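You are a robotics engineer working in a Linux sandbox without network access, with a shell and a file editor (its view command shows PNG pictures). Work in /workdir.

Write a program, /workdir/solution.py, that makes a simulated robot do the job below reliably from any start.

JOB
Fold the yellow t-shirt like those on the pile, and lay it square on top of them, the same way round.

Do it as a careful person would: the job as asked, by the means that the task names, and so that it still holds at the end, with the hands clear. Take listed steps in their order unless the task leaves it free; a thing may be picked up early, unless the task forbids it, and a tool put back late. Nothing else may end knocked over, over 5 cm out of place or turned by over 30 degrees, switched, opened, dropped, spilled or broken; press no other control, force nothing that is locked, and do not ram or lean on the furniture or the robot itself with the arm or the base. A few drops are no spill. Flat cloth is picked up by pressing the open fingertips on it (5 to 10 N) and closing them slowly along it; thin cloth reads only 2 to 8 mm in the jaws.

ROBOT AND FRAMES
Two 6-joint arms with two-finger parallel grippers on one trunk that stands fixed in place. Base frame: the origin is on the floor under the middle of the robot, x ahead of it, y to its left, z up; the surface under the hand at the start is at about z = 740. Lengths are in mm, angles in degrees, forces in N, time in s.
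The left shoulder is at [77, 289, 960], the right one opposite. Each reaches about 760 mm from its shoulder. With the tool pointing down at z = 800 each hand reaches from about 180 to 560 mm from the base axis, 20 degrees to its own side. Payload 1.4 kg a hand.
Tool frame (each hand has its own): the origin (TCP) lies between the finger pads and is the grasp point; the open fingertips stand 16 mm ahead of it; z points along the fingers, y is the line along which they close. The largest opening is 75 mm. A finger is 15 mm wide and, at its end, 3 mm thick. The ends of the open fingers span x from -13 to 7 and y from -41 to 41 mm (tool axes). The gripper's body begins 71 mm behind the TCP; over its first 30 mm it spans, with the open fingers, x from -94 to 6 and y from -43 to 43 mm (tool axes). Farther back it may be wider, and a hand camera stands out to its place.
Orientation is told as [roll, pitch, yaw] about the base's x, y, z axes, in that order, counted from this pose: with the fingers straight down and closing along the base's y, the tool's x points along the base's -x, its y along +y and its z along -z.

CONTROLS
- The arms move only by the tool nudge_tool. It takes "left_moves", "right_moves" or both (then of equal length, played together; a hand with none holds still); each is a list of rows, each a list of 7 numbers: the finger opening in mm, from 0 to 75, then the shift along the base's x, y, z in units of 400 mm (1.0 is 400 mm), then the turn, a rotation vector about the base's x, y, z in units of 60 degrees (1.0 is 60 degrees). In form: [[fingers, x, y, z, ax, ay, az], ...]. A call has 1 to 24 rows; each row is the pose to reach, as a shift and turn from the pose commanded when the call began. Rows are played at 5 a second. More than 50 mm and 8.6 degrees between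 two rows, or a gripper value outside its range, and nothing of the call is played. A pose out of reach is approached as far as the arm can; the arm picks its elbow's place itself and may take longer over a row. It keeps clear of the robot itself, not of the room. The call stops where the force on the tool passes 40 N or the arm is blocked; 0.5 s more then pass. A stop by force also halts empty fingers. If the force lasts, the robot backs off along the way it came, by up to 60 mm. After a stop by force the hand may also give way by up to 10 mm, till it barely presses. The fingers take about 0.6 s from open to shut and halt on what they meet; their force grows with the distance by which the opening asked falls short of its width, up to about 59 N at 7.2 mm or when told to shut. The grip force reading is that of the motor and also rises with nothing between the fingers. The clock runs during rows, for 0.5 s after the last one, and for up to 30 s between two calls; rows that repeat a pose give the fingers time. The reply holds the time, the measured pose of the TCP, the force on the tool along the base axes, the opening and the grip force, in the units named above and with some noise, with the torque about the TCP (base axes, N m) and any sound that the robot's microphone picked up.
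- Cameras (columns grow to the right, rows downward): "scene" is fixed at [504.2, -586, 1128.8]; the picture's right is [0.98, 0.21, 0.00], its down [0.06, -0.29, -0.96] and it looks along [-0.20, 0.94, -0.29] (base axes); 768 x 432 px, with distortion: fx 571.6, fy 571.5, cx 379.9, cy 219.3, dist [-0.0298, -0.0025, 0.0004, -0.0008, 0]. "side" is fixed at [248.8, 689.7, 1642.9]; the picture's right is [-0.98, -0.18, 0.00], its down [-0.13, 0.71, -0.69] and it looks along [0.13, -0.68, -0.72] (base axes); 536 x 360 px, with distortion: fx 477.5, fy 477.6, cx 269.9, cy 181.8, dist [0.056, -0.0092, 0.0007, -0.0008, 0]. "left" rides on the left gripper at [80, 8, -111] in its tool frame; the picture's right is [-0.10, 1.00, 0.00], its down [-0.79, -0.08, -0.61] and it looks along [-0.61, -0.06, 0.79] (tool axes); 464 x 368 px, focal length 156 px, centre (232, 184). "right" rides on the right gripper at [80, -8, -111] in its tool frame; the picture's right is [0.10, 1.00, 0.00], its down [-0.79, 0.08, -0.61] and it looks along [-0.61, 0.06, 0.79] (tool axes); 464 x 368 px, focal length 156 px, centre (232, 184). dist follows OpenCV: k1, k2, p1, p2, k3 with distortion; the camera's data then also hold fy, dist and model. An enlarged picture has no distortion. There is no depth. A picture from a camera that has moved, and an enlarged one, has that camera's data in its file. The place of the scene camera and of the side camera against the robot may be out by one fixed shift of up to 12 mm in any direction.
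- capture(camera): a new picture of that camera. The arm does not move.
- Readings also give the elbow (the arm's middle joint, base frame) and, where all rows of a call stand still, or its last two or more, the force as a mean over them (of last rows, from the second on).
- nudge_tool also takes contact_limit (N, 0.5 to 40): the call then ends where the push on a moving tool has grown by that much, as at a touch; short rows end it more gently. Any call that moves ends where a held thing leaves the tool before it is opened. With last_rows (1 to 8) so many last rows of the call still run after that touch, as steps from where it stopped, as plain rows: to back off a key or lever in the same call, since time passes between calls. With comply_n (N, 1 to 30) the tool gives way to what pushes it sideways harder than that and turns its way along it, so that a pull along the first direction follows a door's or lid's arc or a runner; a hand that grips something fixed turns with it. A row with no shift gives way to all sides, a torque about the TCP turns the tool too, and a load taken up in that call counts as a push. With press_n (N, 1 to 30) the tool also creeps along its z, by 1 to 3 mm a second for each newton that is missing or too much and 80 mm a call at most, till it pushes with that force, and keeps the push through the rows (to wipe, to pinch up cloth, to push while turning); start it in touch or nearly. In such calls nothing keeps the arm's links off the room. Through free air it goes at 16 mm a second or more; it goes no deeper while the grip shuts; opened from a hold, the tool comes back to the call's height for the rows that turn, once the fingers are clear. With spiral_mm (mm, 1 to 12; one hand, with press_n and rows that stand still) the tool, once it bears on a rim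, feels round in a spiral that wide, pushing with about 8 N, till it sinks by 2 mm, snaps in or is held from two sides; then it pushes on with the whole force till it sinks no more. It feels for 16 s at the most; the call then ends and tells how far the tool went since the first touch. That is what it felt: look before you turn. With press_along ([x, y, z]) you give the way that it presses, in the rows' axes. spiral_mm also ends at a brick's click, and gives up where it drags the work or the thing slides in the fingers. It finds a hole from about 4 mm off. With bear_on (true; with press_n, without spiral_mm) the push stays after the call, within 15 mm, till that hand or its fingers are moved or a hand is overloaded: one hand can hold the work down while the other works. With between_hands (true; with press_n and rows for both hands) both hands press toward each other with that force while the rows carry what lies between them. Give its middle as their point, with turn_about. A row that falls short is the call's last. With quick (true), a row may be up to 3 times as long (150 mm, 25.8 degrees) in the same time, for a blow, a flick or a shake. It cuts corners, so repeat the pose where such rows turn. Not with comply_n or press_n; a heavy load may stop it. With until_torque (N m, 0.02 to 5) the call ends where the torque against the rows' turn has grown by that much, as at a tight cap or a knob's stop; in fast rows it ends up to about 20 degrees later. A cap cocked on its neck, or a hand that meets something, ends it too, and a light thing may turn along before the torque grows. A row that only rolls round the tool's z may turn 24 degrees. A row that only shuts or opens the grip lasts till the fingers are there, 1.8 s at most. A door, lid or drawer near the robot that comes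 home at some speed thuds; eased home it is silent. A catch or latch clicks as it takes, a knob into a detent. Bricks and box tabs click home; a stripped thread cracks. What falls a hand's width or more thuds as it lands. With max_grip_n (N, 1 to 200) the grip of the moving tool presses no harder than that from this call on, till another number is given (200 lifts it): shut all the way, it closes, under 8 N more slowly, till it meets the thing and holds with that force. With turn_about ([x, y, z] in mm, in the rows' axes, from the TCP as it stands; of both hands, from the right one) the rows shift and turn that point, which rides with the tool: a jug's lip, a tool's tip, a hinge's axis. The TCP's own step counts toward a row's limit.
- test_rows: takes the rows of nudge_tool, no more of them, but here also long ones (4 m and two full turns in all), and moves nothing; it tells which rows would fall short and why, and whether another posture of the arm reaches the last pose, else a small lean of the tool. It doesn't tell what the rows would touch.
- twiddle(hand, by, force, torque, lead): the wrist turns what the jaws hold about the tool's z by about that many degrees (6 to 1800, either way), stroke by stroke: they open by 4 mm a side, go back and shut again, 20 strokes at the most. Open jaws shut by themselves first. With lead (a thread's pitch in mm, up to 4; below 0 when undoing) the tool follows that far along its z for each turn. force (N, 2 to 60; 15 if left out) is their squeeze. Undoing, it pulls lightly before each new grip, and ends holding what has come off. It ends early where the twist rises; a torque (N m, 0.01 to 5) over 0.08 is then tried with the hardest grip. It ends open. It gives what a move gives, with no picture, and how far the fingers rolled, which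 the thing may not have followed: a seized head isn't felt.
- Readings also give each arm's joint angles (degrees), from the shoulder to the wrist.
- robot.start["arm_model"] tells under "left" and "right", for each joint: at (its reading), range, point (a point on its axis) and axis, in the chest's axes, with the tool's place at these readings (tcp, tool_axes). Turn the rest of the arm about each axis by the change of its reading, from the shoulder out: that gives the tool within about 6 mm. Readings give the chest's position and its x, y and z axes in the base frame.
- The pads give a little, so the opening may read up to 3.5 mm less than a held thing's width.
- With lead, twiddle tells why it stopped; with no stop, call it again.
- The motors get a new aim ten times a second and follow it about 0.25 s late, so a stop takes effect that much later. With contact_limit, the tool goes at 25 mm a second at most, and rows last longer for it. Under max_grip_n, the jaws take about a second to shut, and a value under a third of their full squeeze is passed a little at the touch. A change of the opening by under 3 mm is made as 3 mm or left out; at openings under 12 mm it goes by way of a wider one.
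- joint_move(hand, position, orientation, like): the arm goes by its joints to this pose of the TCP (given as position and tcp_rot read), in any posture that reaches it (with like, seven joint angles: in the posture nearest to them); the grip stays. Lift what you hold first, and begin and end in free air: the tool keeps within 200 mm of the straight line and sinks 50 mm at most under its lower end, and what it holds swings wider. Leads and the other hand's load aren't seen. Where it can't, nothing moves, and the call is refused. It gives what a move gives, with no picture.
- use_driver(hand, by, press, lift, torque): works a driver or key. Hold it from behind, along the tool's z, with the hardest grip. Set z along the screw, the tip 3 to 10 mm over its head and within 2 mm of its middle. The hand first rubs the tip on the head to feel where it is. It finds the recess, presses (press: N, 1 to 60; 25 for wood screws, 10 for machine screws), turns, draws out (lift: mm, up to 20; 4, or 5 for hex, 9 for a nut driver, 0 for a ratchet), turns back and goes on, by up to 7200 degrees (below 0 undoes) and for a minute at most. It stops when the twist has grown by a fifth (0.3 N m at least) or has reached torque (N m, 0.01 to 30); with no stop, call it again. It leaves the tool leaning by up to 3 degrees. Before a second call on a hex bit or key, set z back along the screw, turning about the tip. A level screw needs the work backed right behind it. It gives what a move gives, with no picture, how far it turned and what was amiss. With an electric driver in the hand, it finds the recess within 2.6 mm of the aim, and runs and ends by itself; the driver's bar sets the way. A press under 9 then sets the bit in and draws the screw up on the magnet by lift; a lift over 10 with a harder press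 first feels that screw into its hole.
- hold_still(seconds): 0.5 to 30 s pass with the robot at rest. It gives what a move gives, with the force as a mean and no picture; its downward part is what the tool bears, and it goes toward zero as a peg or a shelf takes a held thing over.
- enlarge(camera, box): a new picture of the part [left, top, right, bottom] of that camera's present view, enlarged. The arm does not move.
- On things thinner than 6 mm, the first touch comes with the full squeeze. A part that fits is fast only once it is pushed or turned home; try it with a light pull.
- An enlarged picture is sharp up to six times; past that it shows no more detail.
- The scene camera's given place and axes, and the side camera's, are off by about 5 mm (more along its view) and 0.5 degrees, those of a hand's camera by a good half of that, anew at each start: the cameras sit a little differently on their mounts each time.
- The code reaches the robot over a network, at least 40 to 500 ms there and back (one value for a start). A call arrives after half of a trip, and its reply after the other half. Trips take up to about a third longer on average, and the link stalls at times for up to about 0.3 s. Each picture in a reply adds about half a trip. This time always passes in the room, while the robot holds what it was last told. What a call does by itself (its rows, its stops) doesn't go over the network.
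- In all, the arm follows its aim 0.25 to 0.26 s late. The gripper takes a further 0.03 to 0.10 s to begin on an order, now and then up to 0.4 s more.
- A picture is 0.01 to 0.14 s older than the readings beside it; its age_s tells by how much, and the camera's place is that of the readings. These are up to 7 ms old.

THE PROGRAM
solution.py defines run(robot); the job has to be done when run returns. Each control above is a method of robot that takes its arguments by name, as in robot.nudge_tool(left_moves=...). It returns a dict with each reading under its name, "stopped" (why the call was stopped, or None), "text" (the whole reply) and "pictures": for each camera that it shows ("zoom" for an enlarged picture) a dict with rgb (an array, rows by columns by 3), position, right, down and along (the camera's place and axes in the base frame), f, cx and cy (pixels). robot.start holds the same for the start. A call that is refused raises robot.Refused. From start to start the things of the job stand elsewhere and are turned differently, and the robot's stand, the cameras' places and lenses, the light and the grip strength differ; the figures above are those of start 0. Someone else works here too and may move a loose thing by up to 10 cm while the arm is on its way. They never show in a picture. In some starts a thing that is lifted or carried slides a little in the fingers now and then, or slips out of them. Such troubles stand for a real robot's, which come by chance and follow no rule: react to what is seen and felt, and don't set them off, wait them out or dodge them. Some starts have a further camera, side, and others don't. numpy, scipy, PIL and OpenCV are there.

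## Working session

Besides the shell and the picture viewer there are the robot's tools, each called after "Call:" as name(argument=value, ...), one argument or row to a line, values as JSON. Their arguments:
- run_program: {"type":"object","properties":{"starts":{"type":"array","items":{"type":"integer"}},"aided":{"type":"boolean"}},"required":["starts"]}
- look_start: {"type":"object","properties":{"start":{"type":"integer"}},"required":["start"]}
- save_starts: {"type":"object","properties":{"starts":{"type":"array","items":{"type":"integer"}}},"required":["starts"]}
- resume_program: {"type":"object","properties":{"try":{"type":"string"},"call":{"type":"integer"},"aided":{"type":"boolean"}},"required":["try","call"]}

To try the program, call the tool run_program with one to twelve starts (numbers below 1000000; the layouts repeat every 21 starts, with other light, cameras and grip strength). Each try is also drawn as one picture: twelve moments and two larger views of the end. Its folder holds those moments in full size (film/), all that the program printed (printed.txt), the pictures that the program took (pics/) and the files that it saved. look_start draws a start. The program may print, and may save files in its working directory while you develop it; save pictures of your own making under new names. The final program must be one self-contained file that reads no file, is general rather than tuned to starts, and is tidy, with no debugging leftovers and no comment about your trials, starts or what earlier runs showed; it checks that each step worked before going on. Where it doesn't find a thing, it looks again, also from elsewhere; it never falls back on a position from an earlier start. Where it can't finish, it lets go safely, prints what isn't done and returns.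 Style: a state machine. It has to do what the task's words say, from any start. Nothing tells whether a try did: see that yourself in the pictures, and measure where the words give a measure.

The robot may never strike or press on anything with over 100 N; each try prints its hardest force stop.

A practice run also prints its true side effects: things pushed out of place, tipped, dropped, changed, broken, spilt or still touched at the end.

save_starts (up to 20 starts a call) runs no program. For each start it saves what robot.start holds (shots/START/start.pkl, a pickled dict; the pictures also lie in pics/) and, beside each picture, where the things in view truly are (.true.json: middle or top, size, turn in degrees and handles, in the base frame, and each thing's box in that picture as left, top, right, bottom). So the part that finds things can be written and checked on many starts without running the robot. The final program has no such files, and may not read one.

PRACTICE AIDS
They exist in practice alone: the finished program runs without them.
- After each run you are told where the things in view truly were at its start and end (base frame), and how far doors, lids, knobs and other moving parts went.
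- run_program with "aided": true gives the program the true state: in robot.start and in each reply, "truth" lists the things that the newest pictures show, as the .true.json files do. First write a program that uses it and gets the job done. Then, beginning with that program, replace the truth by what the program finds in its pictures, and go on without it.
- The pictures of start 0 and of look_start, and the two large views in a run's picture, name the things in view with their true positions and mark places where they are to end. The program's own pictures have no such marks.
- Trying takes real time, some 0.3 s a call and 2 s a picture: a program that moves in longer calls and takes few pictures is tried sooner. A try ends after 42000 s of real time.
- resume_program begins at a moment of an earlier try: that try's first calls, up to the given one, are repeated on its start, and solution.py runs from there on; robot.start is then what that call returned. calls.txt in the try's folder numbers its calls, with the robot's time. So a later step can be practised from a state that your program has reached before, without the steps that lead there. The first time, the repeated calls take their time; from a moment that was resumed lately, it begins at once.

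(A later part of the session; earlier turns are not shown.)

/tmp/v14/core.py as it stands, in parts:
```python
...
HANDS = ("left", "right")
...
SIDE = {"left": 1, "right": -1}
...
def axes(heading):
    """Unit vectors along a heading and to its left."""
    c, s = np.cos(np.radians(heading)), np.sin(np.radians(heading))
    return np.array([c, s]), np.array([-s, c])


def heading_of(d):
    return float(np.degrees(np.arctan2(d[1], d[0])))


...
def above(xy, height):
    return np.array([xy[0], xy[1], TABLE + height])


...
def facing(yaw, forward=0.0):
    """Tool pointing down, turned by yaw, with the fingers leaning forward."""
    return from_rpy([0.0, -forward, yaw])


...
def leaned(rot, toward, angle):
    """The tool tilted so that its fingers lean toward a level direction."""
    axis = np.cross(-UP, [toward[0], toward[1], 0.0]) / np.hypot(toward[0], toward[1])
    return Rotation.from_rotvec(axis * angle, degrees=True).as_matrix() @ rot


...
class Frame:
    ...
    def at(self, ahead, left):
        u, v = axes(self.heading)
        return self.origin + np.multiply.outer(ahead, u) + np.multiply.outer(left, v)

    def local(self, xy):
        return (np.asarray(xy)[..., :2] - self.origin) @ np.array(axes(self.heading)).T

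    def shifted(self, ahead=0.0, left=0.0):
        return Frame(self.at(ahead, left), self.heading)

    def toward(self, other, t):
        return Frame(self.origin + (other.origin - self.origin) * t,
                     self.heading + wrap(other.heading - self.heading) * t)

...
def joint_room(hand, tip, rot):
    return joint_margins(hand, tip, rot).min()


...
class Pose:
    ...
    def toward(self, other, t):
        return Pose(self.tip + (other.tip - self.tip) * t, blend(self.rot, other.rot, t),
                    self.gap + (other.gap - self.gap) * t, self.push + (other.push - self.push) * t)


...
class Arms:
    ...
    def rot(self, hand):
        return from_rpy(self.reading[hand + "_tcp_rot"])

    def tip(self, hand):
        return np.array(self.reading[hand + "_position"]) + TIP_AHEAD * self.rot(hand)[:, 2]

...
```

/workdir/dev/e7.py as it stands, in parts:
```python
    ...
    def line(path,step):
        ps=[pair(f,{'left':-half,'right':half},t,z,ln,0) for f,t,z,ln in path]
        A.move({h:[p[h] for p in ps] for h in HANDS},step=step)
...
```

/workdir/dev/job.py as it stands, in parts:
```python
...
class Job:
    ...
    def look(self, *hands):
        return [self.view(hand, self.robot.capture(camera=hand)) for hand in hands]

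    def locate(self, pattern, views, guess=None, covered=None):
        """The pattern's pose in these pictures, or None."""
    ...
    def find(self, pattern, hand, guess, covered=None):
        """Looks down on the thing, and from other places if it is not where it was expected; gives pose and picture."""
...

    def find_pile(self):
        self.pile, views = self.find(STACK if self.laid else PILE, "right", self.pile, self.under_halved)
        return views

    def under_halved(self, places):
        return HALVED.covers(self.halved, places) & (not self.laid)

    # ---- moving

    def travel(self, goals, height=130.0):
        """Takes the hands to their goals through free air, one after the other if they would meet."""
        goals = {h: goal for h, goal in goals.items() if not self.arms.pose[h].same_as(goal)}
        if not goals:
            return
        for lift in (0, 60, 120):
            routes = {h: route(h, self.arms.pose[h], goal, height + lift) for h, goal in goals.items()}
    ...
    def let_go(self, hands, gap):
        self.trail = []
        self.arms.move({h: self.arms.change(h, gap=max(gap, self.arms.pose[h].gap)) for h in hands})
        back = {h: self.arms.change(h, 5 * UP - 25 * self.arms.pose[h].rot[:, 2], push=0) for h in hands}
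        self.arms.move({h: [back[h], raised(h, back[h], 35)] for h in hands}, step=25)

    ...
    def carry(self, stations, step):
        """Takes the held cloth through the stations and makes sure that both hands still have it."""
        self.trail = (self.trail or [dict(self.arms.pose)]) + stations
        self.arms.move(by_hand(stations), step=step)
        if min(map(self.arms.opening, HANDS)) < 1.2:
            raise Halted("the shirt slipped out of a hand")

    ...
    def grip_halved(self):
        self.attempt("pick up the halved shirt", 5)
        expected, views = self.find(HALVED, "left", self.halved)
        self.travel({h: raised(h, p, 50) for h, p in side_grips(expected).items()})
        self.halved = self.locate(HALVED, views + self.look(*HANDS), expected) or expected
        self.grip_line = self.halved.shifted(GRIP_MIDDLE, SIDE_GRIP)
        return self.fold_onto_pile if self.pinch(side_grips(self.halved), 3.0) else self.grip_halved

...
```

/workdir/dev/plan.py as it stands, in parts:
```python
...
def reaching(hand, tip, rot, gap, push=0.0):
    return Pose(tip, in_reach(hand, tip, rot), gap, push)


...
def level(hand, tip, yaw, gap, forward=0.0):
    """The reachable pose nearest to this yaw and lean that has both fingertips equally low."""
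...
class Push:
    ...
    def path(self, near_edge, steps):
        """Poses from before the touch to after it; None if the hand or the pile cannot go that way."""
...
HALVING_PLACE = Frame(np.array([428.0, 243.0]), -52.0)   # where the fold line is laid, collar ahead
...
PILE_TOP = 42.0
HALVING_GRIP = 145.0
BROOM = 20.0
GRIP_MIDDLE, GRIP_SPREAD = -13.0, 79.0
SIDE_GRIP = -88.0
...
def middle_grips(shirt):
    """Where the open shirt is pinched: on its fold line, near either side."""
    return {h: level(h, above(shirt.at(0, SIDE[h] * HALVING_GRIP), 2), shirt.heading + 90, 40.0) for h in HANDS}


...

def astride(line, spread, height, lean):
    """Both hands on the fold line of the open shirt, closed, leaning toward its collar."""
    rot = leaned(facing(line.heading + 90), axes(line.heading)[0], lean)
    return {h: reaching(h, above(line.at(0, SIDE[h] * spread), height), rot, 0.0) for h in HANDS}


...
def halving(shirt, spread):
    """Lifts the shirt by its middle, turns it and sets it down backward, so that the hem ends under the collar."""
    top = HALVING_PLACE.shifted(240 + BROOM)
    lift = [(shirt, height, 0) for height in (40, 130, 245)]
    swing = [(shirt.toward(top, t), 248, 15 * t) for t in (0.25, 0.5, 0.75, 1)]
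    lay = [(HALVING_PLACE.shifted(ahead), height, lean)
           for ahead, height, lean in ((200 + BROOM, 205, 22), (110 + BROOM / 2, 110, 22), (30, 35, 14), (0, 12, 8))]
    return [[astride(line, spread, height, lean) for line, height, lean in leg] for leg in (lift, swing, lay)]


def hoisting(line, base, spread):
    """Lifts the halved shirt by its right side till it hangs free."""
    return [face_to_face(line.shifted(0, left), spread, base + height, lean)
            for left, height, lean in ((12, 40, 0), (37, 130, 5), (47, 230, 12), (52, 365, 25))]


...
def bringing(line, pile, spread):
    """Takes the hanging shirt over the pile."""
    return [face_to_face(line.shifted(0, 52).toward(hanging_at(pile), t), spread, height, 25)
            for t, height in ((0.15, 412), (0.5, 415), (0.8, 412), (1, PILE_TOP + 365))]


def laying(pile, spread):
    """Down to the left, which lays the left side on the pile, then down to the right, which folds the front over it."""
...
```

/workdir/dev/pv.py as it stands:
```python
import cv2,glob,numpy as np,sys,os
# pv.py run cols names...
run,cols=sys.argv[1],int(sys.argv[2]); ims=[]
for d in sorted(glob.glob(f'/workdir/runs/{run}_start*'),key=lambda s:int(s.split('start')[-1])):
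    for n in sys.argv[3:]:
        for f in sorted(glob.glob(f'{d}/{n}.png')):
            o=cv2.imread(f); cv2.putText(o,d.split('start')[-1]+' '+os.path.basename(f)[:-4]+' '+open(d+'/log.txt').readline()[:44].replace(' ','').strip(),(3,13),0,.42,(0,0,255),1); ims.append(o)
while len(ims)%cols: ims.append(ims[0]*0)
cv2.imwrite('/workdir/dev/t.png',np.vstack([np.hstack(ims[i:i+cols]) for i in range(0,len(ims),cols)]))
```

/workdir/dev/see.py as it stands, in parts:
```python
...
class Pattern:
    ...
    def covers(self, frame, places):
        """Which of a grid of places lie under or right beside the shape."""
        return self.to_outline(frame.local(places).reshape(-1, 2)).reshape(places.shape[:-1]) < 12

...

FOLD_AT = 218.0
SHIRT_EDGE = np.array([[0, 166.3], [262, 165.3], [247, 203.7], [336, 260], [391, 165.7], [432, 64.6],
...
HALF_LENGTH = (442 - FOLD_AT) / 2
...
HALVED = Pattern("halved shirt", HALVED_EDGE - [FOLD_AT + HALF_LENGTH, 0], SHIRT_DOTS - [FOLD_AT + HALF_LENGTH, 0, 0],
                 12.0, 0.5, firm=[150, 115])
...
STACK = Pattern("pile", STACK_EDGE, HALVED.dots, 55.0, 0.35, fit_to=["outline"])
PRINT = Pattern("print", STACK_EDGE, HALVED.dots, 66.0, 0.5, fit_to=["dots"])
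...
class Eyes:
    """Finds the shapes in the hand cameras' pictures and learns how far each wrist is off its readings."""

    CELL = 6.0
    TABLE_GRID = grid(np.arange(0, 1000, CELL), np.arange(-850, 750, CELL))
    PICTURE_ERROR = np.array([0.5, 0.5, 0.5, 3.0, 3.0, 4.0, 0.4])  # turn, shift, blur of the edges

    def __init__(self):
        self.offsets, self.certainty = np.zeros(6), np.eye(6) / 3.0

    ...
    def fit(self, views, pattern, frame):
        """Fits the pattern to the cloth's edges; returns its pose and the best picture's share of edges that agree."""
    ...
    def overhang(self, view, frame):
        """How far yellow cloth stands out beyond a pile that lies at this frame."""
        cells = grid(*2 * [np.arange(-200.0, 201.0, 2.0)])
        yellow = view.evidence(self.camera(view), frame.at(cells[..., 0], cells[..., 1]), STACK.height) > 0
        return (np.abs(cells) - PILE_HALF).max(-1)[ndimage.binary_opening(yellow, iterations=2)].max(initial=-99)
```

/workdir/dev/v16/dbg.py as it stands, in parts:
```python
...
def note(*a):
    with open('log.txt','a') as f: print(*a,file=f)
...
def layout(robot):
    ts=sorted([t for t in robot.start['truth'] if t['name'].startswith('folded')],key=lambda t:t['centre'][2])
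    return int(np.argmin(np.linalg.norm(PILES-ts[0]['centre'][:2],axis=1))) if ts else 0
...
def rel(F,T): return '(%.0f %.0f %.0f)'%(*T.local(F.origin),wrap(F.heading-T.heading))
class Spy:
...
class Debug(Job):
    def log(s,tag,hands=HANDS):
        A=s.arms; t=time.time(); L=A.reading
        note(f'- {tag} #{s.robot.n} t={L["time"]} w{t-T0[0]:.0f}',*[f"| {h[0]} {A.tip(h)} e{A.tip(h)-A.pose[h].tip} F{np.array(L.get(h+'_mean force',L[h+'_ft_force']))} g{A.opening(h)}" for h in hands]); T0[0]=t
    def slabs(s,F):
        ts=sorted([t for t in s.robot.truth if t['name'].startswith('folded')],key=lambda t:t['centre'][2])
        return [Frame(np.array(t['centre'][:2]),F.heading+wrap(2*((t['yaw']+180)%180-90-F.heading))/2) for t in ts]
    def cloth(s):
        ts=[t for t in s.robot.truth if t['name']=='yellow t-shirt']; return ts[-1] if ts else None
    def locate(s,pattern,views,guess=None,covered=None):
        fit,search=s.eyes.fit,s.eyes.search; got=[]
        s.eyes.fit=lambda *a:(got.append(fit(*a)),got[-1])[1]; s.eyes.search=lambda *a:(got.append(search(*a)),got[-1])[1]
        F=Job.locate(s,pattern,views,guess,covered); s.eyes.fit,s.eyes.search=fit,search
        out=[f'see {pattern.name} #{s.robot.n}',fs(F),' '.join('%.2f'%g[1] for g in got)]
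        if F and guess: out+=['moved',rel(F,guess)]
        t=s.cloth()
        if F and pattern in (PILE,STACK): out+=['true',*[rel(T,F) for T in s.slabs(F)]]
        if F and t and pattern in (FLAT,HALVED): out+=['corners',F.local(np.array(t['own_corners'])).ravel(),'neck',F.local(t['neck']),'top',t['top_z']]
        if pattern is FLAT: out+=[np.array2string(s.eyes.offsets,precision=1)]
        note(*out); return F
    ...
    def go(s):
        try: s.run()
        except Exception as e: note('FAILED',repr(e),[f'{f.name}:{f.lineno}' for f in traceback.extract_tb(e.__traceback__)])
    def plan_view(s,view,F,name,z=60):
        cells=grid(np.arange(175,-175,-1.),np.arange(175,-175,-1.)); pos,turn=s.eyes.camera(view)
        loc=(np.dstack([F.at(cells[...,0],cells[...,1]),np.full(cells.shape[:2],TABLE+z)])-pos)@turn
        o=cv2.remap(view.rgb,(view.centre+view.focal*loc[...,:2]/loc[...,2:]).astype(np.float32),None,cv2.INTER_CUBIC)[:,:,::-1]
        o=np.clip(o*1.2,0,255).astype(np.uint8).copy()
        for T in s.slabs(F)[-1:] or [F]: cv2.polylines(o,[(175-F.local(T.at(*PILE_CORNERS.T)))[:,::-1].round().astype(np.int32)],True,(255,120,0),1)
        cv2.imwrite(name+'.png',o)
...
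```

View /workdir/dev/t.png

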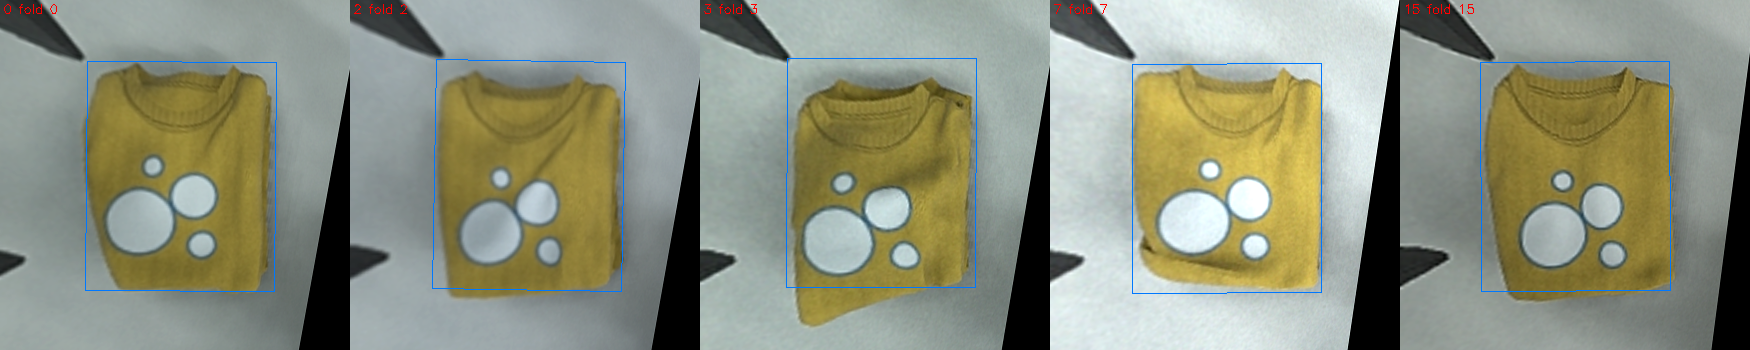

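```bash
cd /workdir; for s in 5 11 20; do echo "## $s"; grep -E '^(STOP|TROUBLE)' runs/017_start$s/log.txt | sed 's/the force on the tool passed its limit//; s/(the readings are from after the stop); the commanded pose is now the measured one//g' | cut -c1-420 | head -4; done; grep -E '^(STOP)' runs/017_start20/log.txt | tail -2 | cut -c1-420;  sed -n 43,47p runs/017_start5/calls.txt | cut -c1-200
```

```text
## 5
TROUBLE fold_onto_pile Refused('-2 is not a number from 0 to 536') ['run:762', 'fold_onto_pile:1071', 'stage:1066', 'call:1006', 'call:67', '_answer:53']
STOP 60 ["left joints allow a turn about the tool's z of: [120.0, -110.0]", "right joints allow a turn about the tool's z of: [240.0, 0.0]", 'stops so far: 1, the hardest at 44 N', 'stopped in row 5 (right hand):  at 44 N '] ('left', [287.7, -182.8, 790.0], [-1.1, 0.8, 2.4], [65.9, 55.4, 0.0, 67.5, 32.9, 94.2, 2.6]) ('right', [365.7, -327.5, 789.5], [-4.0, 0.7, 10.4], [-6.4, 17.2, 0.0, 131.7, 27.3, 73.6, -108.9]) 5
TROUBLE grip_halved Halted('stopped in row 5 (right hand):  at 44 N (the readings are from after the stop); the commanded pose is now the meas ['run:762', 'f:1049', 'grip_halved:951', 'pinch:1033', 'pinch:857', 'press:1031', 'press:851', 'move:265', 'play:292']
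STOP 71 ["left joints allow a turn about the tool's z of: [120.0, -120.0]", "right joints allow a turn about the tool's z of: [240.0, -10.0]", 'stops so far: 2, the hardest at 44 N', 'stopped in row 4 (right hand):  at 44 N '] ('left', [300.1, -166.1, 790.6], [-1.3, 2.6, 2.2], [63.4, 56.1, 0.0, 65.4, 37.5, 92.5, 1.4]) ('right', [380.7, -315.6, 790.6], [-2.6, -0.6, 9.8], [-4.2, 21.3, 0.0, 125.0, 32.3, 73.0, -107.5]) 5
## 11
TROUBLE fold_onto_pile Refused('370 is not a number from 0 to 360') ['run:762', 'fold_onto_pile:1071', 'stage:1066', 'call:1006', 'call:67', '_answer:53']
STOP 60 ["left joints allow a turn about the tool's z of: [50.0, -110.0]", "right joints allow a turn about the tool's z of: [240.0, 0.0]", 'stops so far: 1, the hardest at 43 N', 'stopped in row 4 (right hand):  at 43 N '] ('left', [273.2, -189.9, 800.2], [-0.5, 0.7, 3.4], [66.8, 51.4, 0.0, 73.7, 27.2, 92.7, 6.0]) ('right', [359.8, -326.1, 789.5], [-3.2, -0.7, 9.9], [-6.1, 16.7, 0.0, 132.3, 28.4, 74.2, -111.9]) 5
TROUBLE grip_halved Halted('stopped in row 4 (right hand):  at 43 N (the readings are from after the stop); the commanded pose is now the meas ['run:762', 'f:1049', 'grip_halved:951', 'pinch:1033', 'pinch:857', 'press:1031', 'press:851', 'move:265', 'play:292']
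STOP 71 ["left joints allow a turn about the tool's z of: [70.0, -110.0]", "right joints allow a turn about the tool's z of: [240.0, 0.0]", 'stops so far: 2, the hardest at 47 N', 'stopped in row 3 (right hand):  at 47 N '] ('left', [282.4, -177.8, 797.8], [-1.8, 1.7, 3.2], [66.1, 53.2, 0.0, 69.7, 33.1, 94.9, 6.5]) ('right', [362.2, -319.2, 790.5], [-2.2, 0.7, 10.0], [-5.2, 19.7, 0.0, 127.3, 34.6, 73.4, -112.4]) 5
## 20
TROUBLE fold_onto_pile Refused('366 is not a number from 0 to 360') ['run:762', 'fold_onto_pile:1071', 'stage:1066', 'call:1006', 'call:67', '_answer:53']
STOP 72 ["left joints allow a turn about the tool's z of: [50.0, -30.0]", "right joints allow a turn about the tool's z of: [240.0, 0.0]", 'stops so far: 1, the hardest at 40 N', 'stopped in row 5 (right hand):  at 40 N '] ('left', [269.2, -169.5, 763.0], [-1.3, 1.1, 2.1], [66.4, 63.5, 0.0, 56.6, 45.8, 92.5, 4.8]) ('right', [349.2, -315.3, 758.2], [-0.4, -0.3, 2.0], [-5.4, 28.0, 0.0, 124.7, 36.0, 72.2, -112.6]) 5
TROUBLE grip_halved Halted('stopped in row 5 (right hand):  at 40 N (the readings are from after the stop); the commanded pose is now the meas ['run:762', 'f:1049', 'grip_halved:951', 'pinch:1033', 'pinch:857', 'press:1031', 'press:851', 'move:265', 'play:292']
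STOP 88 ["left joints allow a turn about the tool's z of: [120.0, -120.0]", "right joints allow a turn about the tool's z of: [240.0, 0.0]", 'stops so far: 2, the hardest at 40 N', 'stopped in row 3 (right hand):  at 40 N '] ('left', [320.6, -150.7, 797.8], [5.6, -11.1, -0.7], [60.6, 59.2, 0.0, 57.1, 46.9, 92.3, 0.7]) ('right', [397.6, -296.3, 793.1], [4.0, -0.9, -2.1], [-1.6, 29.0, 0.0, 112.0, 45.6, 71.8, -112.9]) 3
STOP 115 ["left joints allow a turn about the tool's z of: [110.0, -130.0]", "right joints allow a turn about the tool's z of: [240.0, 0.0]", 'stops so far: 4, the hardest at 40 N', 'stopped in row 1 (right hand): the force on the tool passed its limit at 40 N (the readings are from after the stop); the commanded pose is now the measured one'] ('left', [335.7, -129.9, 792.6], [-0.6, 2.5, 2.7], [58.6, 52.2, 0.0, 72.3,
STOP 151 ["right joints allow a turn about the tool's z of: [70.0, -170.0]", 'stops so far: 5, the hardest at 40 N', 'stopped in row 6 (right hand): the force on the tool passed its limit at 40 N (the readings are from after the stop); the commanded pose is now the measured one'] ('right', [422.6, -555.8, 760.6], [-2.3, 2.8, 0.6], [-41.4, 59.1, 0.0, 67.9, 54.7, 84.6, 46.8]) 13
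43 104.5 s nudge_tool
44 109.5 s nudge_tool
45 109.8 s capture
46 110.2 s capture
47 110.7 s capture
```

```bash
cd /workdir; cat > dev/e13.py <<'E'
PATHS={'old':(260,248,((220,205,22),(120,110,22),(30,35,14),(0,12,8))),
 'drag':(290,245,((275,205,22),(255,178,22),(185,168,22),(115,105,22),(30,35,14),(0,12,8))),
 'low':(290,235,((250,185,22),(160,130,22),(100,90,22),(30,35,14),(0,12,8))),
 'nolean':(290,245,((275,205,8),(255,178,8),(185,168,8),(115,105,8),(30,35,8),(0,12,8)))}
class Try(Debug):
    def stage(s,name):
        s.robot.capture(camera='side' if 'side' in s.robot.start['pictures'] else 'scene'); t=s.cloth(); T=HALVING_PLACE
        P=lambda p:np.r_[T.local(np.array(p)),p[2]-740]; oc=t['own_corners']
        note('ST',name,'L',P(s.arms.tip('left')),'R',P(s.arms.tip('right')),'hemL',P(oc[0]),'hemR',P(oc[1]),'neck',P(t['neck']),'slv',P(oc[3]),P(oc[2]))
    def halve(s):
        spread=s.spread(); far,high,path=PATHS[s.var]; top=HALVING_PLACE.shifted(far)
        s.carry([astride(s.shirt,spread,h,0) for h in (40,130,245)],25)
        s.carry([astride(s.shirt.toward(top,t),spread,high,path[0][2]*.7*t) for t in (.25,.5,.75,1)],22); s.stage('top')
        for k,(a,h,l) in enumerate(path):
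            s.carry([astride(HALVING_PLACE.shifted(a),spread,h,l)],18)
            if k<len(path)-2: s.stage(k)
        s.let_go(HANDS,26); s.halved=HALVING_PLACE.shifted(HALF_LENGTH-8); s.stage('end')
        F,v=s.find(HALVED,'left',s.halved); s.plan_view(v[0],F,'half',12)
def run(robot):
    J=Try(Spy(robot)); J.var={3:'old',11:'old',20:'old',0:'drag',2:'drag',5:'drag'}[layout(robot)]; note(J.var); J.go(); J.log('end')
E
dev/mk.sh dev/core.py dev/see.py dev/plan.py dev/job.py dev/dbg.py dev/e13.py; python3 - <<'E'
exec(open('/workdir/dev/core.py').read()); exec(open('/workdir/dev/see.py').read()); exec(open('/workdir/dev/plan.py').read())
np.set_printoptions(precision=0,suppress=True)
for a,h in ((260,248),(290,245),(320,240),(255,178),(300,178),(120,110),(0,12)):
    P=astride(HALVING_PLACE.shifted(a),149,h,15)
    print(a,h,[(P[k].tip, round(joint_room(k,P[k].tip,P[k].rot)), round(np.degrees(np.arccos(-P[k].rot[2,2]))), round(heading_of(P[k].rot[:2,2]))) for k in HANDS])
E
```

```text
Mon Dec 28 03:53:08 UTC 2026
260 248 [(array([705., 130., 988.]), 10, 60, -25), (array([471., -54., 988.]), 6, 28, -2)]
290 245 [(array([724., 106., 985.]), 6, 65, -26), (array([489., -77., 985.]), 8, 29, -5)]
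320 240 [(array([742.,  83., 980.]), 8, 73, -26), (array([ 508., -101.,  980.]), 9, 29, -7)]
255 178 [(array([702., 134., 918.]), 7, 53, -26), (array([468., -50., 918.]), 8, 22, -13)]
300 178 [(array([730.,  98., 918.]), 8, 63, -26), (array([495., -85., 918.]), 7, 22, -15)]
120 110 [(array([619., 240., 850.]), 10, 28, -29), (array([384.,  57., 850.]), 5, 17, -10)]
0 12 [(array([545., 335., 752.]), 15, 15, -52), (array([311., 151., 752.]), 7, 18, 11)]
```

Call:
run_program(
  starts=[3,11,20,0,2,5],
  aided=true,
)

```text
start 3: the program ran to its end; ended at 42 s after 24 calls; force stops 0; side effects: none; picture: runs/018_start3/film.png
truly, at the start (base frame, mm): yellow t-shirt middle [546.0, 49.0, 742.0], its own corners (two of the hem, then the upper outer ends) [[313.0, 213.0, 742.0], [317.0, -120.0, 742.0], [664.0, -202.0, 743.0], [658.0, 302.0, 743.0]], the middle of its top edge [749.0, 51.0, 742.0], 100% lying open; folded yellow t-shirt middle [378.0, -323.0, 771.0], turned -71.0 degrees; folded yellow t-shirt middle [376.0, -317.0, 750.0], turned -74.0 degrees
truly, at the end (base frame, mm): yellow t-shirt middle [486.0, 165.0, 747.0], its own corners (two of the hem, then the upper outer ends) [[669.0, 211.0, 742.0], [424.0, 32.0, 747.0], [355.0, 37.0, 741.0], [625.0, 286.0, 741.0]], the middle of its top edge [565.0, 76.0, 742.0], 53% lying open; folded yellow t-shirt middle [378.0, -323.0, 771.0], turned -71.0 degrees; folded yellow t-shirt middle [376.0, -317.0, 750.0], turned -74.0 degrees

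start 11: the program ran to its end; ended at 51 s after 24 calls; force stops 0; side effects: none; picture: runs/018_start11/film.png
truly, at the start (base frame, mm): yellow t-shirt middle [507.0, 160.0, 742.0], its own corners (two of the hem, then the upper outer ends) [[230.0, 227.0, 742.0], [355.0, -81.0, 742.0], [708.0, -31.0, 742.0], [518.0, 437.0, 742.0]], the middle of its top edge [695.0, 236.0, 742.0], 100% lying open; folded yellow t-shirt middle [539.0, -257.0, 771.0], turned -78.0 degrees; folded yellow t-shirt middle [538.0, -248.0, 750.0], turned -81.0 degrees
truly, at the end (base frame, mm): yellow t-shirt middle [488.0, 169.0, 747.0], its own corners (two of the hem, then the upper outer ends) [[666.0, 212.0, 742.0], [426.0, 6.0, 751.0], [351.0, 35.0, 741.0], [614.0, 292.0, 741.0]], the middle of its top edge [572.0, 84.0, 742.0], 52% lying open; folded yellow t-shirt middle [539.0, -257.0, 771.0], turned -78.0 degrees; folded yellow t-shirt middle [538.0, -248.0, 750.0], turned -81.0 degrees

start 20: the program ran to its end; ended at 52 s after 24 calls; force stops 0; side effects: none; picture: runs/018_start20/film.png
truly, at the start (base frame, mm): yellow t-shirt middle [463.0, -2.0, 742.0], its own corners (two of the hem, then the upper outer ends) [[190.0, 80.0, 742.0], [298.0, -235.0, 742.0], [654.0, -203.0, 743.0], [488.0, 273.0, 743.0]], the middle of its top edge [655.0, 64.0, 742.0], 100% lying open; folded yellow t-shirt middle [444.0, -389.0, 771.0], turned -95.0 degrees; folded yellow t-shirt middle [442.0, -390.0, 750.0], turned -97.0 degrees
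truly, at the end (base frame, mm): yellow t-shirt middle [485.0, 176.0, 747.0], its own corners (two of the hem, then the upper outer ends) [[669.0, 208.0, 742.0], [446.0, 47.0, 741.0], [347.0, 57.0, 741.0], [632.0, 273.0, 741.0]], the middle of its top edge [559.0, 84.0, 742.0], 54% lying open; folded yellow t-shirt middle [444.0, -389.0, 771.0], turned -95.0 degrees; folded yellow t-shirt middle [442.0, -390.0, 750.0], turned -97.0 degrees

start 0: the program ran to its end; ended at 49 s after 28 calls; force stops 0; side effects: none; picture: runs/018_start0/film.png
truly, at the start (base frame, mm): yellow t-shirt middle [469.0, 71.0, 742.0], its own corners (two of the hem, then the upper outer ends) [[229.0, 225.0, 742.0], [247.0, -107.0, 742.0], [597.0, -175.0, 743.0], [571.0, 329.0, 743.0]], the middle of its top edge [672.0, 82.0, 742.0], 100% lying open; folded yellow t-shirt middle [460.0, -406.0, 771.0], turned -65.0 degrees; folded yellow t-shirt middle [457.0, -405.0, 750.0], turned -67.0 degrees
truly, at the end (base frame, mm): yellow t-shirt middle [477.0, 177.0, 747.0], its own corners (two of the hem, then the upper outer ends) [[666.0, 200.0, 742.0], [403.0, 6.0, 744.0], [331.0, 62.0, 741.0], [635.0, 265.0, 741.0]], the middle of its top edge [549.0, 83.0, 742.0], 54% lying open; folded yellow t-shirt middle [460.0, -406.0, 771.0], turned -65.0 degrees; folded yellow t-shirt middle [457.0, -405.0, 750.0], turned -67.0 degrees

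start 2: the program ran to its end; ended at 49 s after 28 calls; force stops 0; side effects: none; picture: runs/018_start2/film.png
truly, at the start (base frame, mm): yellow t-shirt middle [509.0, 69.0, 742.0], its own corners (two of the hem, then the upper outer ends) [[323.0, 285.0, 742.0], [245.0, -38.0, 742.0], [562.0, -203.0, 743.0], [679.0, 288.0, 743.0]], the middle of its top edge [706.0, 22.0, 742.0], 100% lying open; folded yellow t-shirt middle [335.0, -360.0, 771.0], turned -66.0 degrees; folded yellow t-shirt middle [332.0, -359.0, 750.0], turned -68.0 degrees
truly, at the end (base frame, mm): yellow t-shirt middle [487.0, 166.0, 747.0], its own corners (two of the hem, then the upper outer ends) [[665.0, 186.0, 743.0], [418.0, 22.0, 748.0], [348.0, 53.0, 741.0], [619.0, 274.0, 741.0]], the middle of its top edge [560.0, 75.0, 744.0], 54% lying open; folded yellow t-shirt middle [335.0, -360.0, 771.0], turned -66.0 degrees; folded yellow t-shirt middle [332.0, -359.0, 750.0], turned -68.0 degrees

start 5: the program ran to its end; ended at 51 s after 28 calls; force stops 0; side effects: none; picture: runs/018_start5/film.png
truly, at the start (base frame, mm): yellow t-shirt middle [492.0, 46.0, 742.0], its own corners (two of the hem, then the upper outer ends) [[278.0, 235.0, 742.0], [245.0, -96.0, 742.0], [581.0, -216.0, 743.0], [631.0, 286.0, 743.0]], the middle of its top edge [694.0, 26.0, 742.0], 100% lying open; folded yellow t-shirt middle [551.0, -382.0, 771.0], turned -108.0 degrees; folded yellow t-shirt middle [550.0, -377.0, 750.0], turned -110.0 degrees
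truly, at the end (base frame, mm): yellow t-shirt middle [490.0, 165.0, 747.0], its own corners (two of the hem, then the upper outer ends) [[674.0, 208.0, 742.0], [451.0, 6.0, 742.0], [365.0, 45.0, 741.0], [628.0, 287.0, 741.0]], the middle of its top edge [567.0, 76.0, 742.0], 54% lying open; folded yellow t-shirt middle [551.0, -382.0, 771.0], turned -108.0 degrees; folded yellow t-shirt middle [550.0, -377.0, 750.0], turned -110.0 degrees
```

```bash
cd /workdir; cat > dev/lg.sh <<'E'
#!/bin/bash
# lg.sh run regex [width]
for d in $(ls -d /workdir/runs/$1_start* | sort -V); do [ -f $d/log.txt ] || continue; echo "## ${d##*start} $(head -1 $d/log.txt | cut -c1-60)"; grep -E "$2" $d/log.txt | sed 's/\. / /g; s/\.\]/]/g; s/  */ /g; s/\[ /[/g' | cut -c1-${3:-230}; done
E
dev/lg.sh 018 '^(ST|TROUBLE|STOP|FAILED)' 170;  python3 dev/pv.py 018 6 half
```

```text
## 0 drag
ST top L [287 141 233] R [289 -144 245] hemL [262 160 38] hemR [252 -142 43] neck [301 2 45] slv [282 181 111] [291 -179 101]
ST 0 L [274 144 200] R [270 -147 206] hemL [246 163 3] hemR [237 -150 2] neck [280 4 7] slv [272 178 74] [267 -188 63]
ST 1 L [252 145 172] R [252 -145 173] hemL [254 168 2] hemR [239 -151 6] neck [288 8 2] slv [242 178 43] [247 -183 28]
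ST 2 L [186 145 156] R [182 -144 165] hemL [233 162 2] hemR [233 -160 7] neck [265 2 2] slv [184 174 23] [179 -178 20]
ST 3 L [115 143 105] R [114 -145 105] hemL [228 167 2] hemR [233 -159 2] neck [258 5 2] slv [158 180 1] [152 -178 1]
ST end L [-5 146 72] R [-1 -155 70] hemL [180 161 2] hemR [171 -166 4] neck [201 -3 2] slv [110 177 1] [83 -188 1]
## 2 drag
ST top L [285 143 231] R [288 -148 241] hemL [284 162 37] hemR [263 -149 38] neck [305 -4 38] slv [251 173 101] [279 -184 101]
ST 0 L [273 145 200] R [270 -149 199] hemL [272 162 2] hemR [253 -150 1] neck [300 -6 3] slv [245 175 61] [256 -186 64]
ST 1 L [256 146 183] R [252 -147 175] hemL [285 160 2] hemR [257 -139 5] neck [308 2 11] slv [228 176 42] [231 -183 41]
ST 2 L [186 147 155] R [182 -146 167] hemL [258 141 2] hemR [223 -151 8] neck [274 -11 5] slv [167 170 9] [179 -175 27]
ST 3 L [116 147 107] R [113 -150 100] hemL [254 147 3] hemR [220 -148 10] neck [270 -5 5] slv [164 170 1] [153 -181 1]
ST end L [-5 146 72] R [-2 -153 72] hemL [191 152 3] hemR [168 -144 8] neck [214 1 4] slv [93 170 1] [100 -180 1]
## 3 old
ST top L [255 142 237] R [257 -145 248] hemL [256 165 45] hemR [222 -133 40] neck [273 1 36] slv [227 178 103] [238 -170 93]
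ST 0 L [219 146 204] R [216 -148 202] hemL [215 172 9] hemR [203 -132 2] neck [248 7 2] slv [185 172 68] [197 -177 49]
ST 1 L [120 146 110] R [117 -147 111] hemL [206 171 2] hemR [200 -130 5] neck [251 7 2] slv [134 180 1] [160 -185 1]
ST end L [-6 147 70] R [-3 -152 71] hemL [174 170 2] hemR [164 -133 7] neck [216 5 2] slv [87 182 1] [117 -184 1]
## 5 drag
ST top L [288 142 237] R [288 -147 241] hemL [269 163 55] hemR [277 -136 43] neck [304 -5 41] slv [255 170 109] [298 -179 92]
ST 0 L [274 145 201] R [272 -148 200] hemL [262 163 16] hemR [266 -138 3] neck [295 -7 3] slv [247 169 69] [285 -183 56]
ST 1 L [254 146 175] R [252 -146 176] hemL [265 164 1] hemR [262 -139 1] neck [301 -7 2] slv [232 172 39] [260 -184 33]
ST 2 L [188 146 163] R [183 -149 165] hemL [238 160 1] hemR [236 -136 2] neck [271 -9 2] slv [161 167 20] [199 -179 20]
ST 3 L [116 146 106] R [114 -149 103] hemL [235 164 2] hemR [235 -135 2] neck [268 -3 2] slv [152 178 1] [168 -173 1]
ST end L [-5 145 71] R [-2 -152 72] hemL [179 172 2] hemR [201 -128 2] neck [217 7 2] slv [88 185 1] [117 -172 1]
## 11 old
ST top L [257 141 242] R [261 -145 246] hemL [258 166 39] hemR [252 -158 31] neck [274 13 38] slv [239 175 113] [244 -189 96]
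ST 0 L [220 144 204] R [217 -145 203] hemL [214 162 2] hemR [226 -156 1] neck [249 11 2] slv [202 177 70] [205 -189 55]
ST 1 L [120 144 108] R [119 -145 110] hemL [215 160 4] hemR [221 -147 3] neck [255 11 2] slv [132 180 1] [160 -191 1]
ST end L [-6 141 69] R [-2 -151 73] hemL [171 168 2] hemR [186 -147 11] neck [214 16 2] slv [76 177 1] [117 -189 1]
## 20 old
ST top L [256 142 242] R [258 -144 247] hemL [208 155 66] hemR [249 -98 56] neck [267 7 50] slv [219 163 117] [232 -179 106]
ST 0 L [218 145 205] R [216 -146 201] hemL [167 147 24] hemR [198 -98 10] neck [226 9 6] slv [183 166 72] [194 -180 61]
ST 1 L [120 146 108] R [120 -144 110] hemL [170 163 1] hemR [189 -104 1] neck [232 11 2] slv [127 175 1] [138 -179 1]
ST end L [-10 141 63] R [0 -152 72] hemL [176 168 2] hemR [166 -106 1] neck [206 5 2] slv [102 179 1] [97 -178 1]
```

View /workdir/dev/t.png

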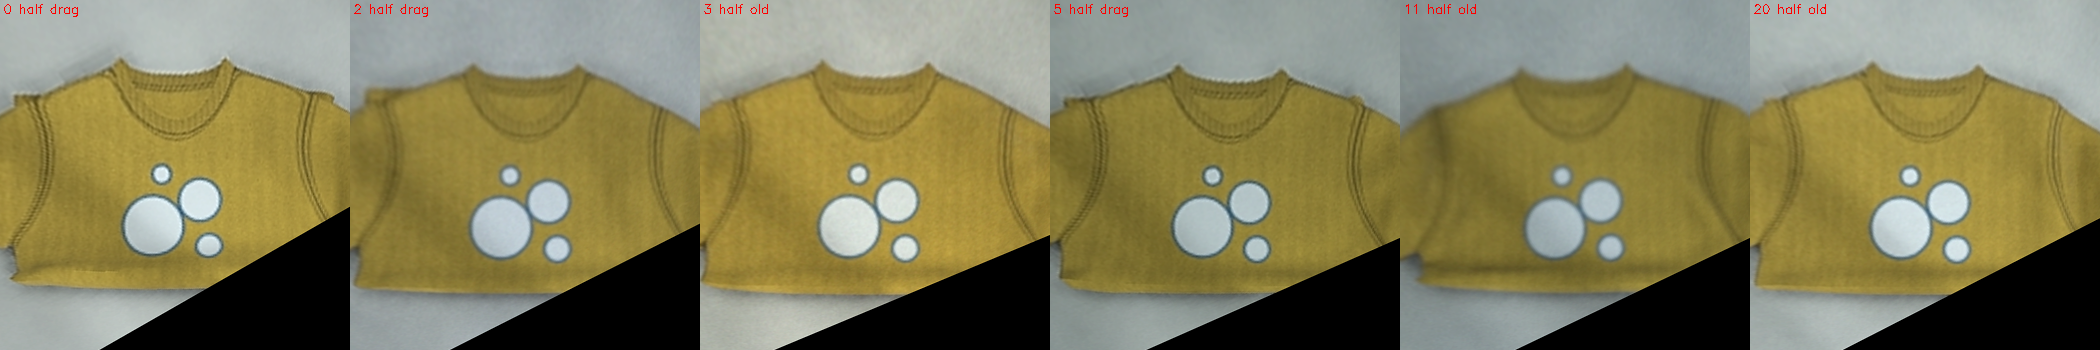

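```bash
cd /workdir; ls runs/018_start20/film runs/018_start20/pics | tr '\n' ' '; python3 -c "
import cv2;print(cv2.imread('/workdir/runs/018_start20/film/'+sorted(__import__('os').listdir('/workdir/runs/018_start20/film'))[0]).shape)"; grep -h pinched runs/018_start*/log.txt | cut -c1-200
```

```text
runs/018_start20/film: 00_0s.png 01_12s.png 02_12s.png 03_18s.png 04_23s.png 05_33s.png 06_33s.png 07_38s.png 08_44s.png 09_51s.png 10_51s.png 11_52s.png  runs/018_start20/pics: 000_left.json 000_left.png 000_right.json 000_right.png 000_scene.json 000_scene.png 000_side.json 000_side.png 002_left.json 002_left.png 003_right.json 003_right.png 006_left.json 006_left.png 007_right.json 007_right.png 017_side.json 017_side.png 019_side.json 019_side.png 022_side.json 022_side.png 028_side.json 028_side.png 031_left.json 031_left.png (400, 640, 3)
- pinched #10 t=22.4 w132 | l [447. 211. 740.] e[-2. -1. -5.] F[-3.  1.  4.] g3.3 | r [468. -75. 746.] e[-0.  0.  2.] F[-10.  -6.   4.] g3.7
- pinched #10 t=23.9 w140 | l [445. 295. 742.] e[-0. -2. -2.] F[-2. -1.  4.] g3.8 | r [553.  31. 754.] e[ 3.  5. 10.] F[-10.  -5.   4.] g3.2
- pinched #10 t=22.3 w145 | l [530. 217. 742.] e[-2. -1. -3.] F[ 0. -0.  3.] g3.0 | r [464. -66. 743.] e[-2. -1. -3.] F[-8. -5.  4.] g3.8
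- pinched #10 t=24.8 w121 | l [403. 127. 739.] e[-4.  0. -7.] F[-2.  2.  3.] g4.0 | r [ 498. -144.  741.] e[-3.  2. -4.] F[-2. -0.  4.] g4.3
- pinched #10 t=20.8 w125 | l [531. 195. 743.] e[-1. -2. -2.] F[-9.  2.  2.] g4.4 | r [539. -93. 746.] e[-1. -2.  3.] F[-0. -0.  6.] g3.1
- pinched #10 t=22.6 w133 | l [491. 197. 741.] e[-2. -2. -3.] F[-2.  1.  4.] g3.8 | r [463. -88. 743.] e[-1.  0. -2.] F[-5. -1.  4.] g3.8
```

```bash
cd /workdir; python3 - <<'E'
def sub(p,*prs):
    s=open(p).read()
    for a,b in zip(prs[::2],prs[1::2]):
        assert a in s,a
        s=s.replace(a,b)
    open(p,'w').write(s)
open('/workdir/dev/sub.py','w').write('''def sub(p,*prs):
    p='/workdir/dev/'+p; s=open(p).read()
    for a,b in zip(prs[::2],prs[1::2]):
        assert a in s,a
        s=s.replace(a,b)
    open(p,'w').write(s)
''')
sub('/workdir/dev/see.py','FOLD_AT = 218.0','FOLD_AT = 228.0')
sub('/workdir/dev/plan.py','GRIP_MIDDLE, GRIP_SPREAD = -13.0, 79.0','GRIP_MIDDLE, GRIP_SPREAD = -14.0, 74.0',
 '''    return {h: level(h, above(shirt.at(0, SIDE[h] * HALVING_GRIP), 2), shirt.heading + 90, 40.0) for h in HANDS}''',
 '''    return {h: level(h, above(shirt.at(0, SIDE[h] * HALVING_GRIP), 2), shirt.heading + 90, 40.0, lean)
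            for h, lean in zip(HANDS, (0, 22))}''',
 '''    lift = [(shirt, height, 0) for height in (40, 130, 245)]
    swing = [(shirt.toward(top, t), 248, 15 * t) for t in (0.25, 0.5, 0.75, 1)]
    lay = [(HALVING_PLACE.shifted(ahead), height, lean)
           for ahead, height, lean in ((200 + BROOM, 205, 22), (110 + BROOM / 2, 110, 22), (30, 35, 14), (0, 12, 8))]
''','''    lift = [(shirt, height, 0) for height in (40, 130, 245)]
    swing = [(shirt.toward(top, t), 248, 15 * t) for t in (0.25, 0.5, 0.75, 1)]
    lay = [(HALVING_PLACE.shifted(ahead), height, lean)
           for ahead, height, lean in ((230, 205, 22), (120, 110, 22), (30, 35, 14), (0, 12, 8))]
''','top = HALVING_PLACE.shifted(240 + BROOM)','top = HALVING_PLACE.shifted(270)','BROOM = 20.0\n','',
'''    rot = leaned(facing(line.heading + 90), axes(line.heading)[0], lean)
    return {h: reaching(h, above(line.at(0, SIDE[h] * spread), height), rot, 0.0) for h in HANDS}''',
'''    return {h: reaching(h, above(line.at(0, SIDE[h] * spread), height),
                        leaned(facing(line.heading + 90, INWARD[h]), axes(line.heading)[0], lean), 0.0) for h in HANDS}''',
'''40.0, lean)
            for h, lean in zip(HANDS, (0, 22))}''','''40.0, INWARD[h] * 1.4)
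            for h in HANDS}''',
'HALVING_GRIP = 145.0\n','HALVING_GRIP = 145.0\nINWARD = {"left": 0.0, "right": 16.0}\n')
sub('/workdir/dev/job.py','''expected, views = self.find(HALVED, "left", self.halved)''','''expected, views = self.find(HALVED, "left", self.halved, self.under_pile)''',
'''self.locate(HALVED, views + self.look(*HANDS), expected) or expected''','''self.locate(HALVED, views + self.look(*HANDS), expected, self.under_pile) or expected''',
'''    # ---- moving''','''    def under_pile(self, places):
        return STACK.covers(self.pile, places)

    # ---- moving''')
E
cat > dev/e12.py <<'E'
class Try(Debug):
    def stage(s,name):
        s.robot.capture(camera='side' if 'side' in s.robot.start['pictures'] else 'scene'); t=s.cloth(); T=s.slabs(s.pile)[-1]
        P=lambda p:np.r_[T.local(np.array(p)),p[2]-782]; oc=t['own_corners']
        note('ST',name,'L',P(s.arms.tip('left')),'R',P(s.arms.tip('right')),'hemL',P(oc[0]),'slvL',P(oc[3]),'neck',P(t['neck']),'c',P(t['centre']),'hemR',P(oc[1]),'slvR',P(oc[2]))
    def fold_onto_pile(s):
        spread=s.spread()
        s.carry(hoisting(s.grip_line,0,spread),28)
        s.carry(bringing(s.grip_line,s.pile,spread),25); s.stage('a')
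        out,back=laying(s.pile,spread)
        s.carry(out,22); s.carry(back,16)
        for h in HANDS: cv2.imwrite(f'held_{h}.png',s.look(h)[0].rgb[:,:,::-1])
        s.laid=True; s.let_go(HANDS,24)
        return s.inspect
    def inspect(s):
        pile=s.pile; v=s.find_pile(); seen=s.pile; s.pile=pile; t=s.cloth(); T=s.slabs(pile)[-1]
        R,a=s.eyes.fit(v,PRINT,seen); s.plan_view(v[0],pile,'fold')
        note('ON','pile err',rel(pile,T),'stack',rel(seen,T),'print',rel(R,T),'%.2f'%a,'over %.0f'%s.eyes.overhang(v[0],T),'own',T.local(np.array(t['own_corners'])).ravel(),'cor',T.local(np.array(t['corners'])).ravel(),'neck',T.local(t['neck']),'c',T.local(t['centre']),t['centre'][2],'top',t['top_z'])
        s.travel({'right':s.PARKED['right'],'left':reaching('left',above(pile.at(-50,60),230),facing(pile.heading),75.)}); s.plan_view(s.look('left')[0],pile,'foldl')
def run(robot):
    note(layout(robot)); J=Try(Spy(robot)); J.go(); J.log('end')
E
dev/mk.sh dev/core.py dev/see.py dev/plan.py dev/job.py dev/dbg.py dev/e12.py; python3 dev/fake.py 0 1 2 3 4 5 6 7 8 9 10 11 12 13 14 15 16 17 18 19 20
```

```text
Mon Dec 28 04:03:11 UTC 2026

!!! 0 [ 4.  5. 17. 94.] [540. 342. 761.] [301. 154. 756.] carry:141

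!!! 0 [  5.   6.  17. 113.] [540. 342. 761.] [301. 154. 756.] let_go:130

!!! 0 [ 4.  7. 16. 97.] [534. 342. 839.] [292. 145. 837.] let_go:132
0 137 [ 4.  3. 16. 30.]; 1 157 [ 4.  3. 16. 30.]; 2 115 [ 4.  3. 18. 30.]; 3 130 [ 3.  3. 16. 30.]; 4 128 [ 3.  3. 16. 30.]; 5 138 [ 4.  3. 16. 30.]; 6 129 [ 3.  3. 16. 30.]; 7 100 [ 4.  4. 16. 29.]; 8 135 [ 3.  3. 15. 30.]; 9 133 [ 4.  3. 16. 30.]; 10 126 [ 3.  4. 15. 30.]; 11 153 [ 4.  3. 18. 30.]; 12 116 [ 4.  4. 14. 34.]; 13 118 [ 4.  3. 17. 30.]; 14 136 [ 4.  3. 16. 30.]; 15 126 [ 4.  2. 16. 30.]; 16 113 [ 4.  2. 16. 30.]; 17 118 [ 4.  3. 17. 30.]; 18 122 [ 4.  3. 16. 30.]; 19 141 [ 4.  3. 16. 30.]; 20 119 [ 4.  4. 17. 34.]; 
```

```bash
cd /workdir; python3 - <<'E'
exec(open('dev/sub.py').read())
sub('plan.py','''def astride(line, spread, height, lean):
    """Both hands on the fold line of the open shirt, closed, leaning toward its collar."""
    return {h: reaching(h, above(line.at(0, SIDE[h] * spread), height),
                        leaned(facing(line.heading + 90, INWARD[h]), axes(line.heading)[0], lean), 0.0) for h in HANDS}''',
'''def astride(line, spread, height, lean, inward=1.0):
    """Both hands on the fold line of the open shirt, closed, leaning toward its collar."""
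    return {h: reaching(h, above(line.at(0, SIDE[h] * spread), height),
                        leaned(facing(line.heading + 90, INWARD[h] * inward), axes(line.heading)[0], lean), 0.0)
            for h in HANDS}''',
'''    lay = [(HALVING_PLACE.shifted(ahead), height, lean)
           for ahead, height, lean in ((230, 205, 22), (120, 110, 22), (30, 35, 14), (0, 12, 8))]
    return [[astride(line, spread, height, lean) for line, height, lean in leg] for leg in (lift, swing, lay)]''',
'''    lay = [(HALVING_PLACE.shifted(ahead), height, lean, ahead / 230)
           for ahead, height, lean in ((230, 205, 22), (120, 110, 22), (30, 35, 14), (0, 12, 8))]
    return [[astride(line, spread, *posture) for line, *posture in leg] for leg in (lift, swing, lay)]''')
E
dev/mk.sh dev/core.py dev/see.py dev/plan.py dev/job.py dev/dbg.py dev/e12.py; python3 dev/fake.py 0 1 2 3 4 5 6 7 8 9 10 11 12 13 14 15 16 17 18 19 20
```

```text
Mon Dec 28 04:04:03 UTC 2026
0 137 [ 4.  3. 23. 30.]; 1 157 [ 4.  3. 23. 30.]; 2 115 [ 4.  3. 24. 30.]; 3 130 [ 3.  3. 22. 30.]; 4 128 [ 3.  3. 23. 30.]; 5 138 [ 4.  3. 23. 30.]; 6 129 [ 3.  3. 23. 30.]; 7 100 [ 4.  4. 23. 29.]; 8 135 [ 3.  3. 22. 30.]; 9 133 [ 4.  3. 23. 30.]; 10 126 [ 3.  4. 27. 30.]; 11 153 [ 4.  3. 24. 30.]; 12 116 [ 4.  4. 27. 34.]; 13 118 [ 4.  3. 24. 30.]; 14 136 [ 4.  3. 23. 30.]; 15 126 [ 4.  2. 23. 30.]; 16 113 [ 4.  2. 23. 30.]; 17 118 [ 4.  3. 24. 30.]; 18 122 [ 4.  3. 23. 30.]; 19 141 [ 4.  3. 23. 30.]; 20 119 [ 4.  4. 23. 34.]; 
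```

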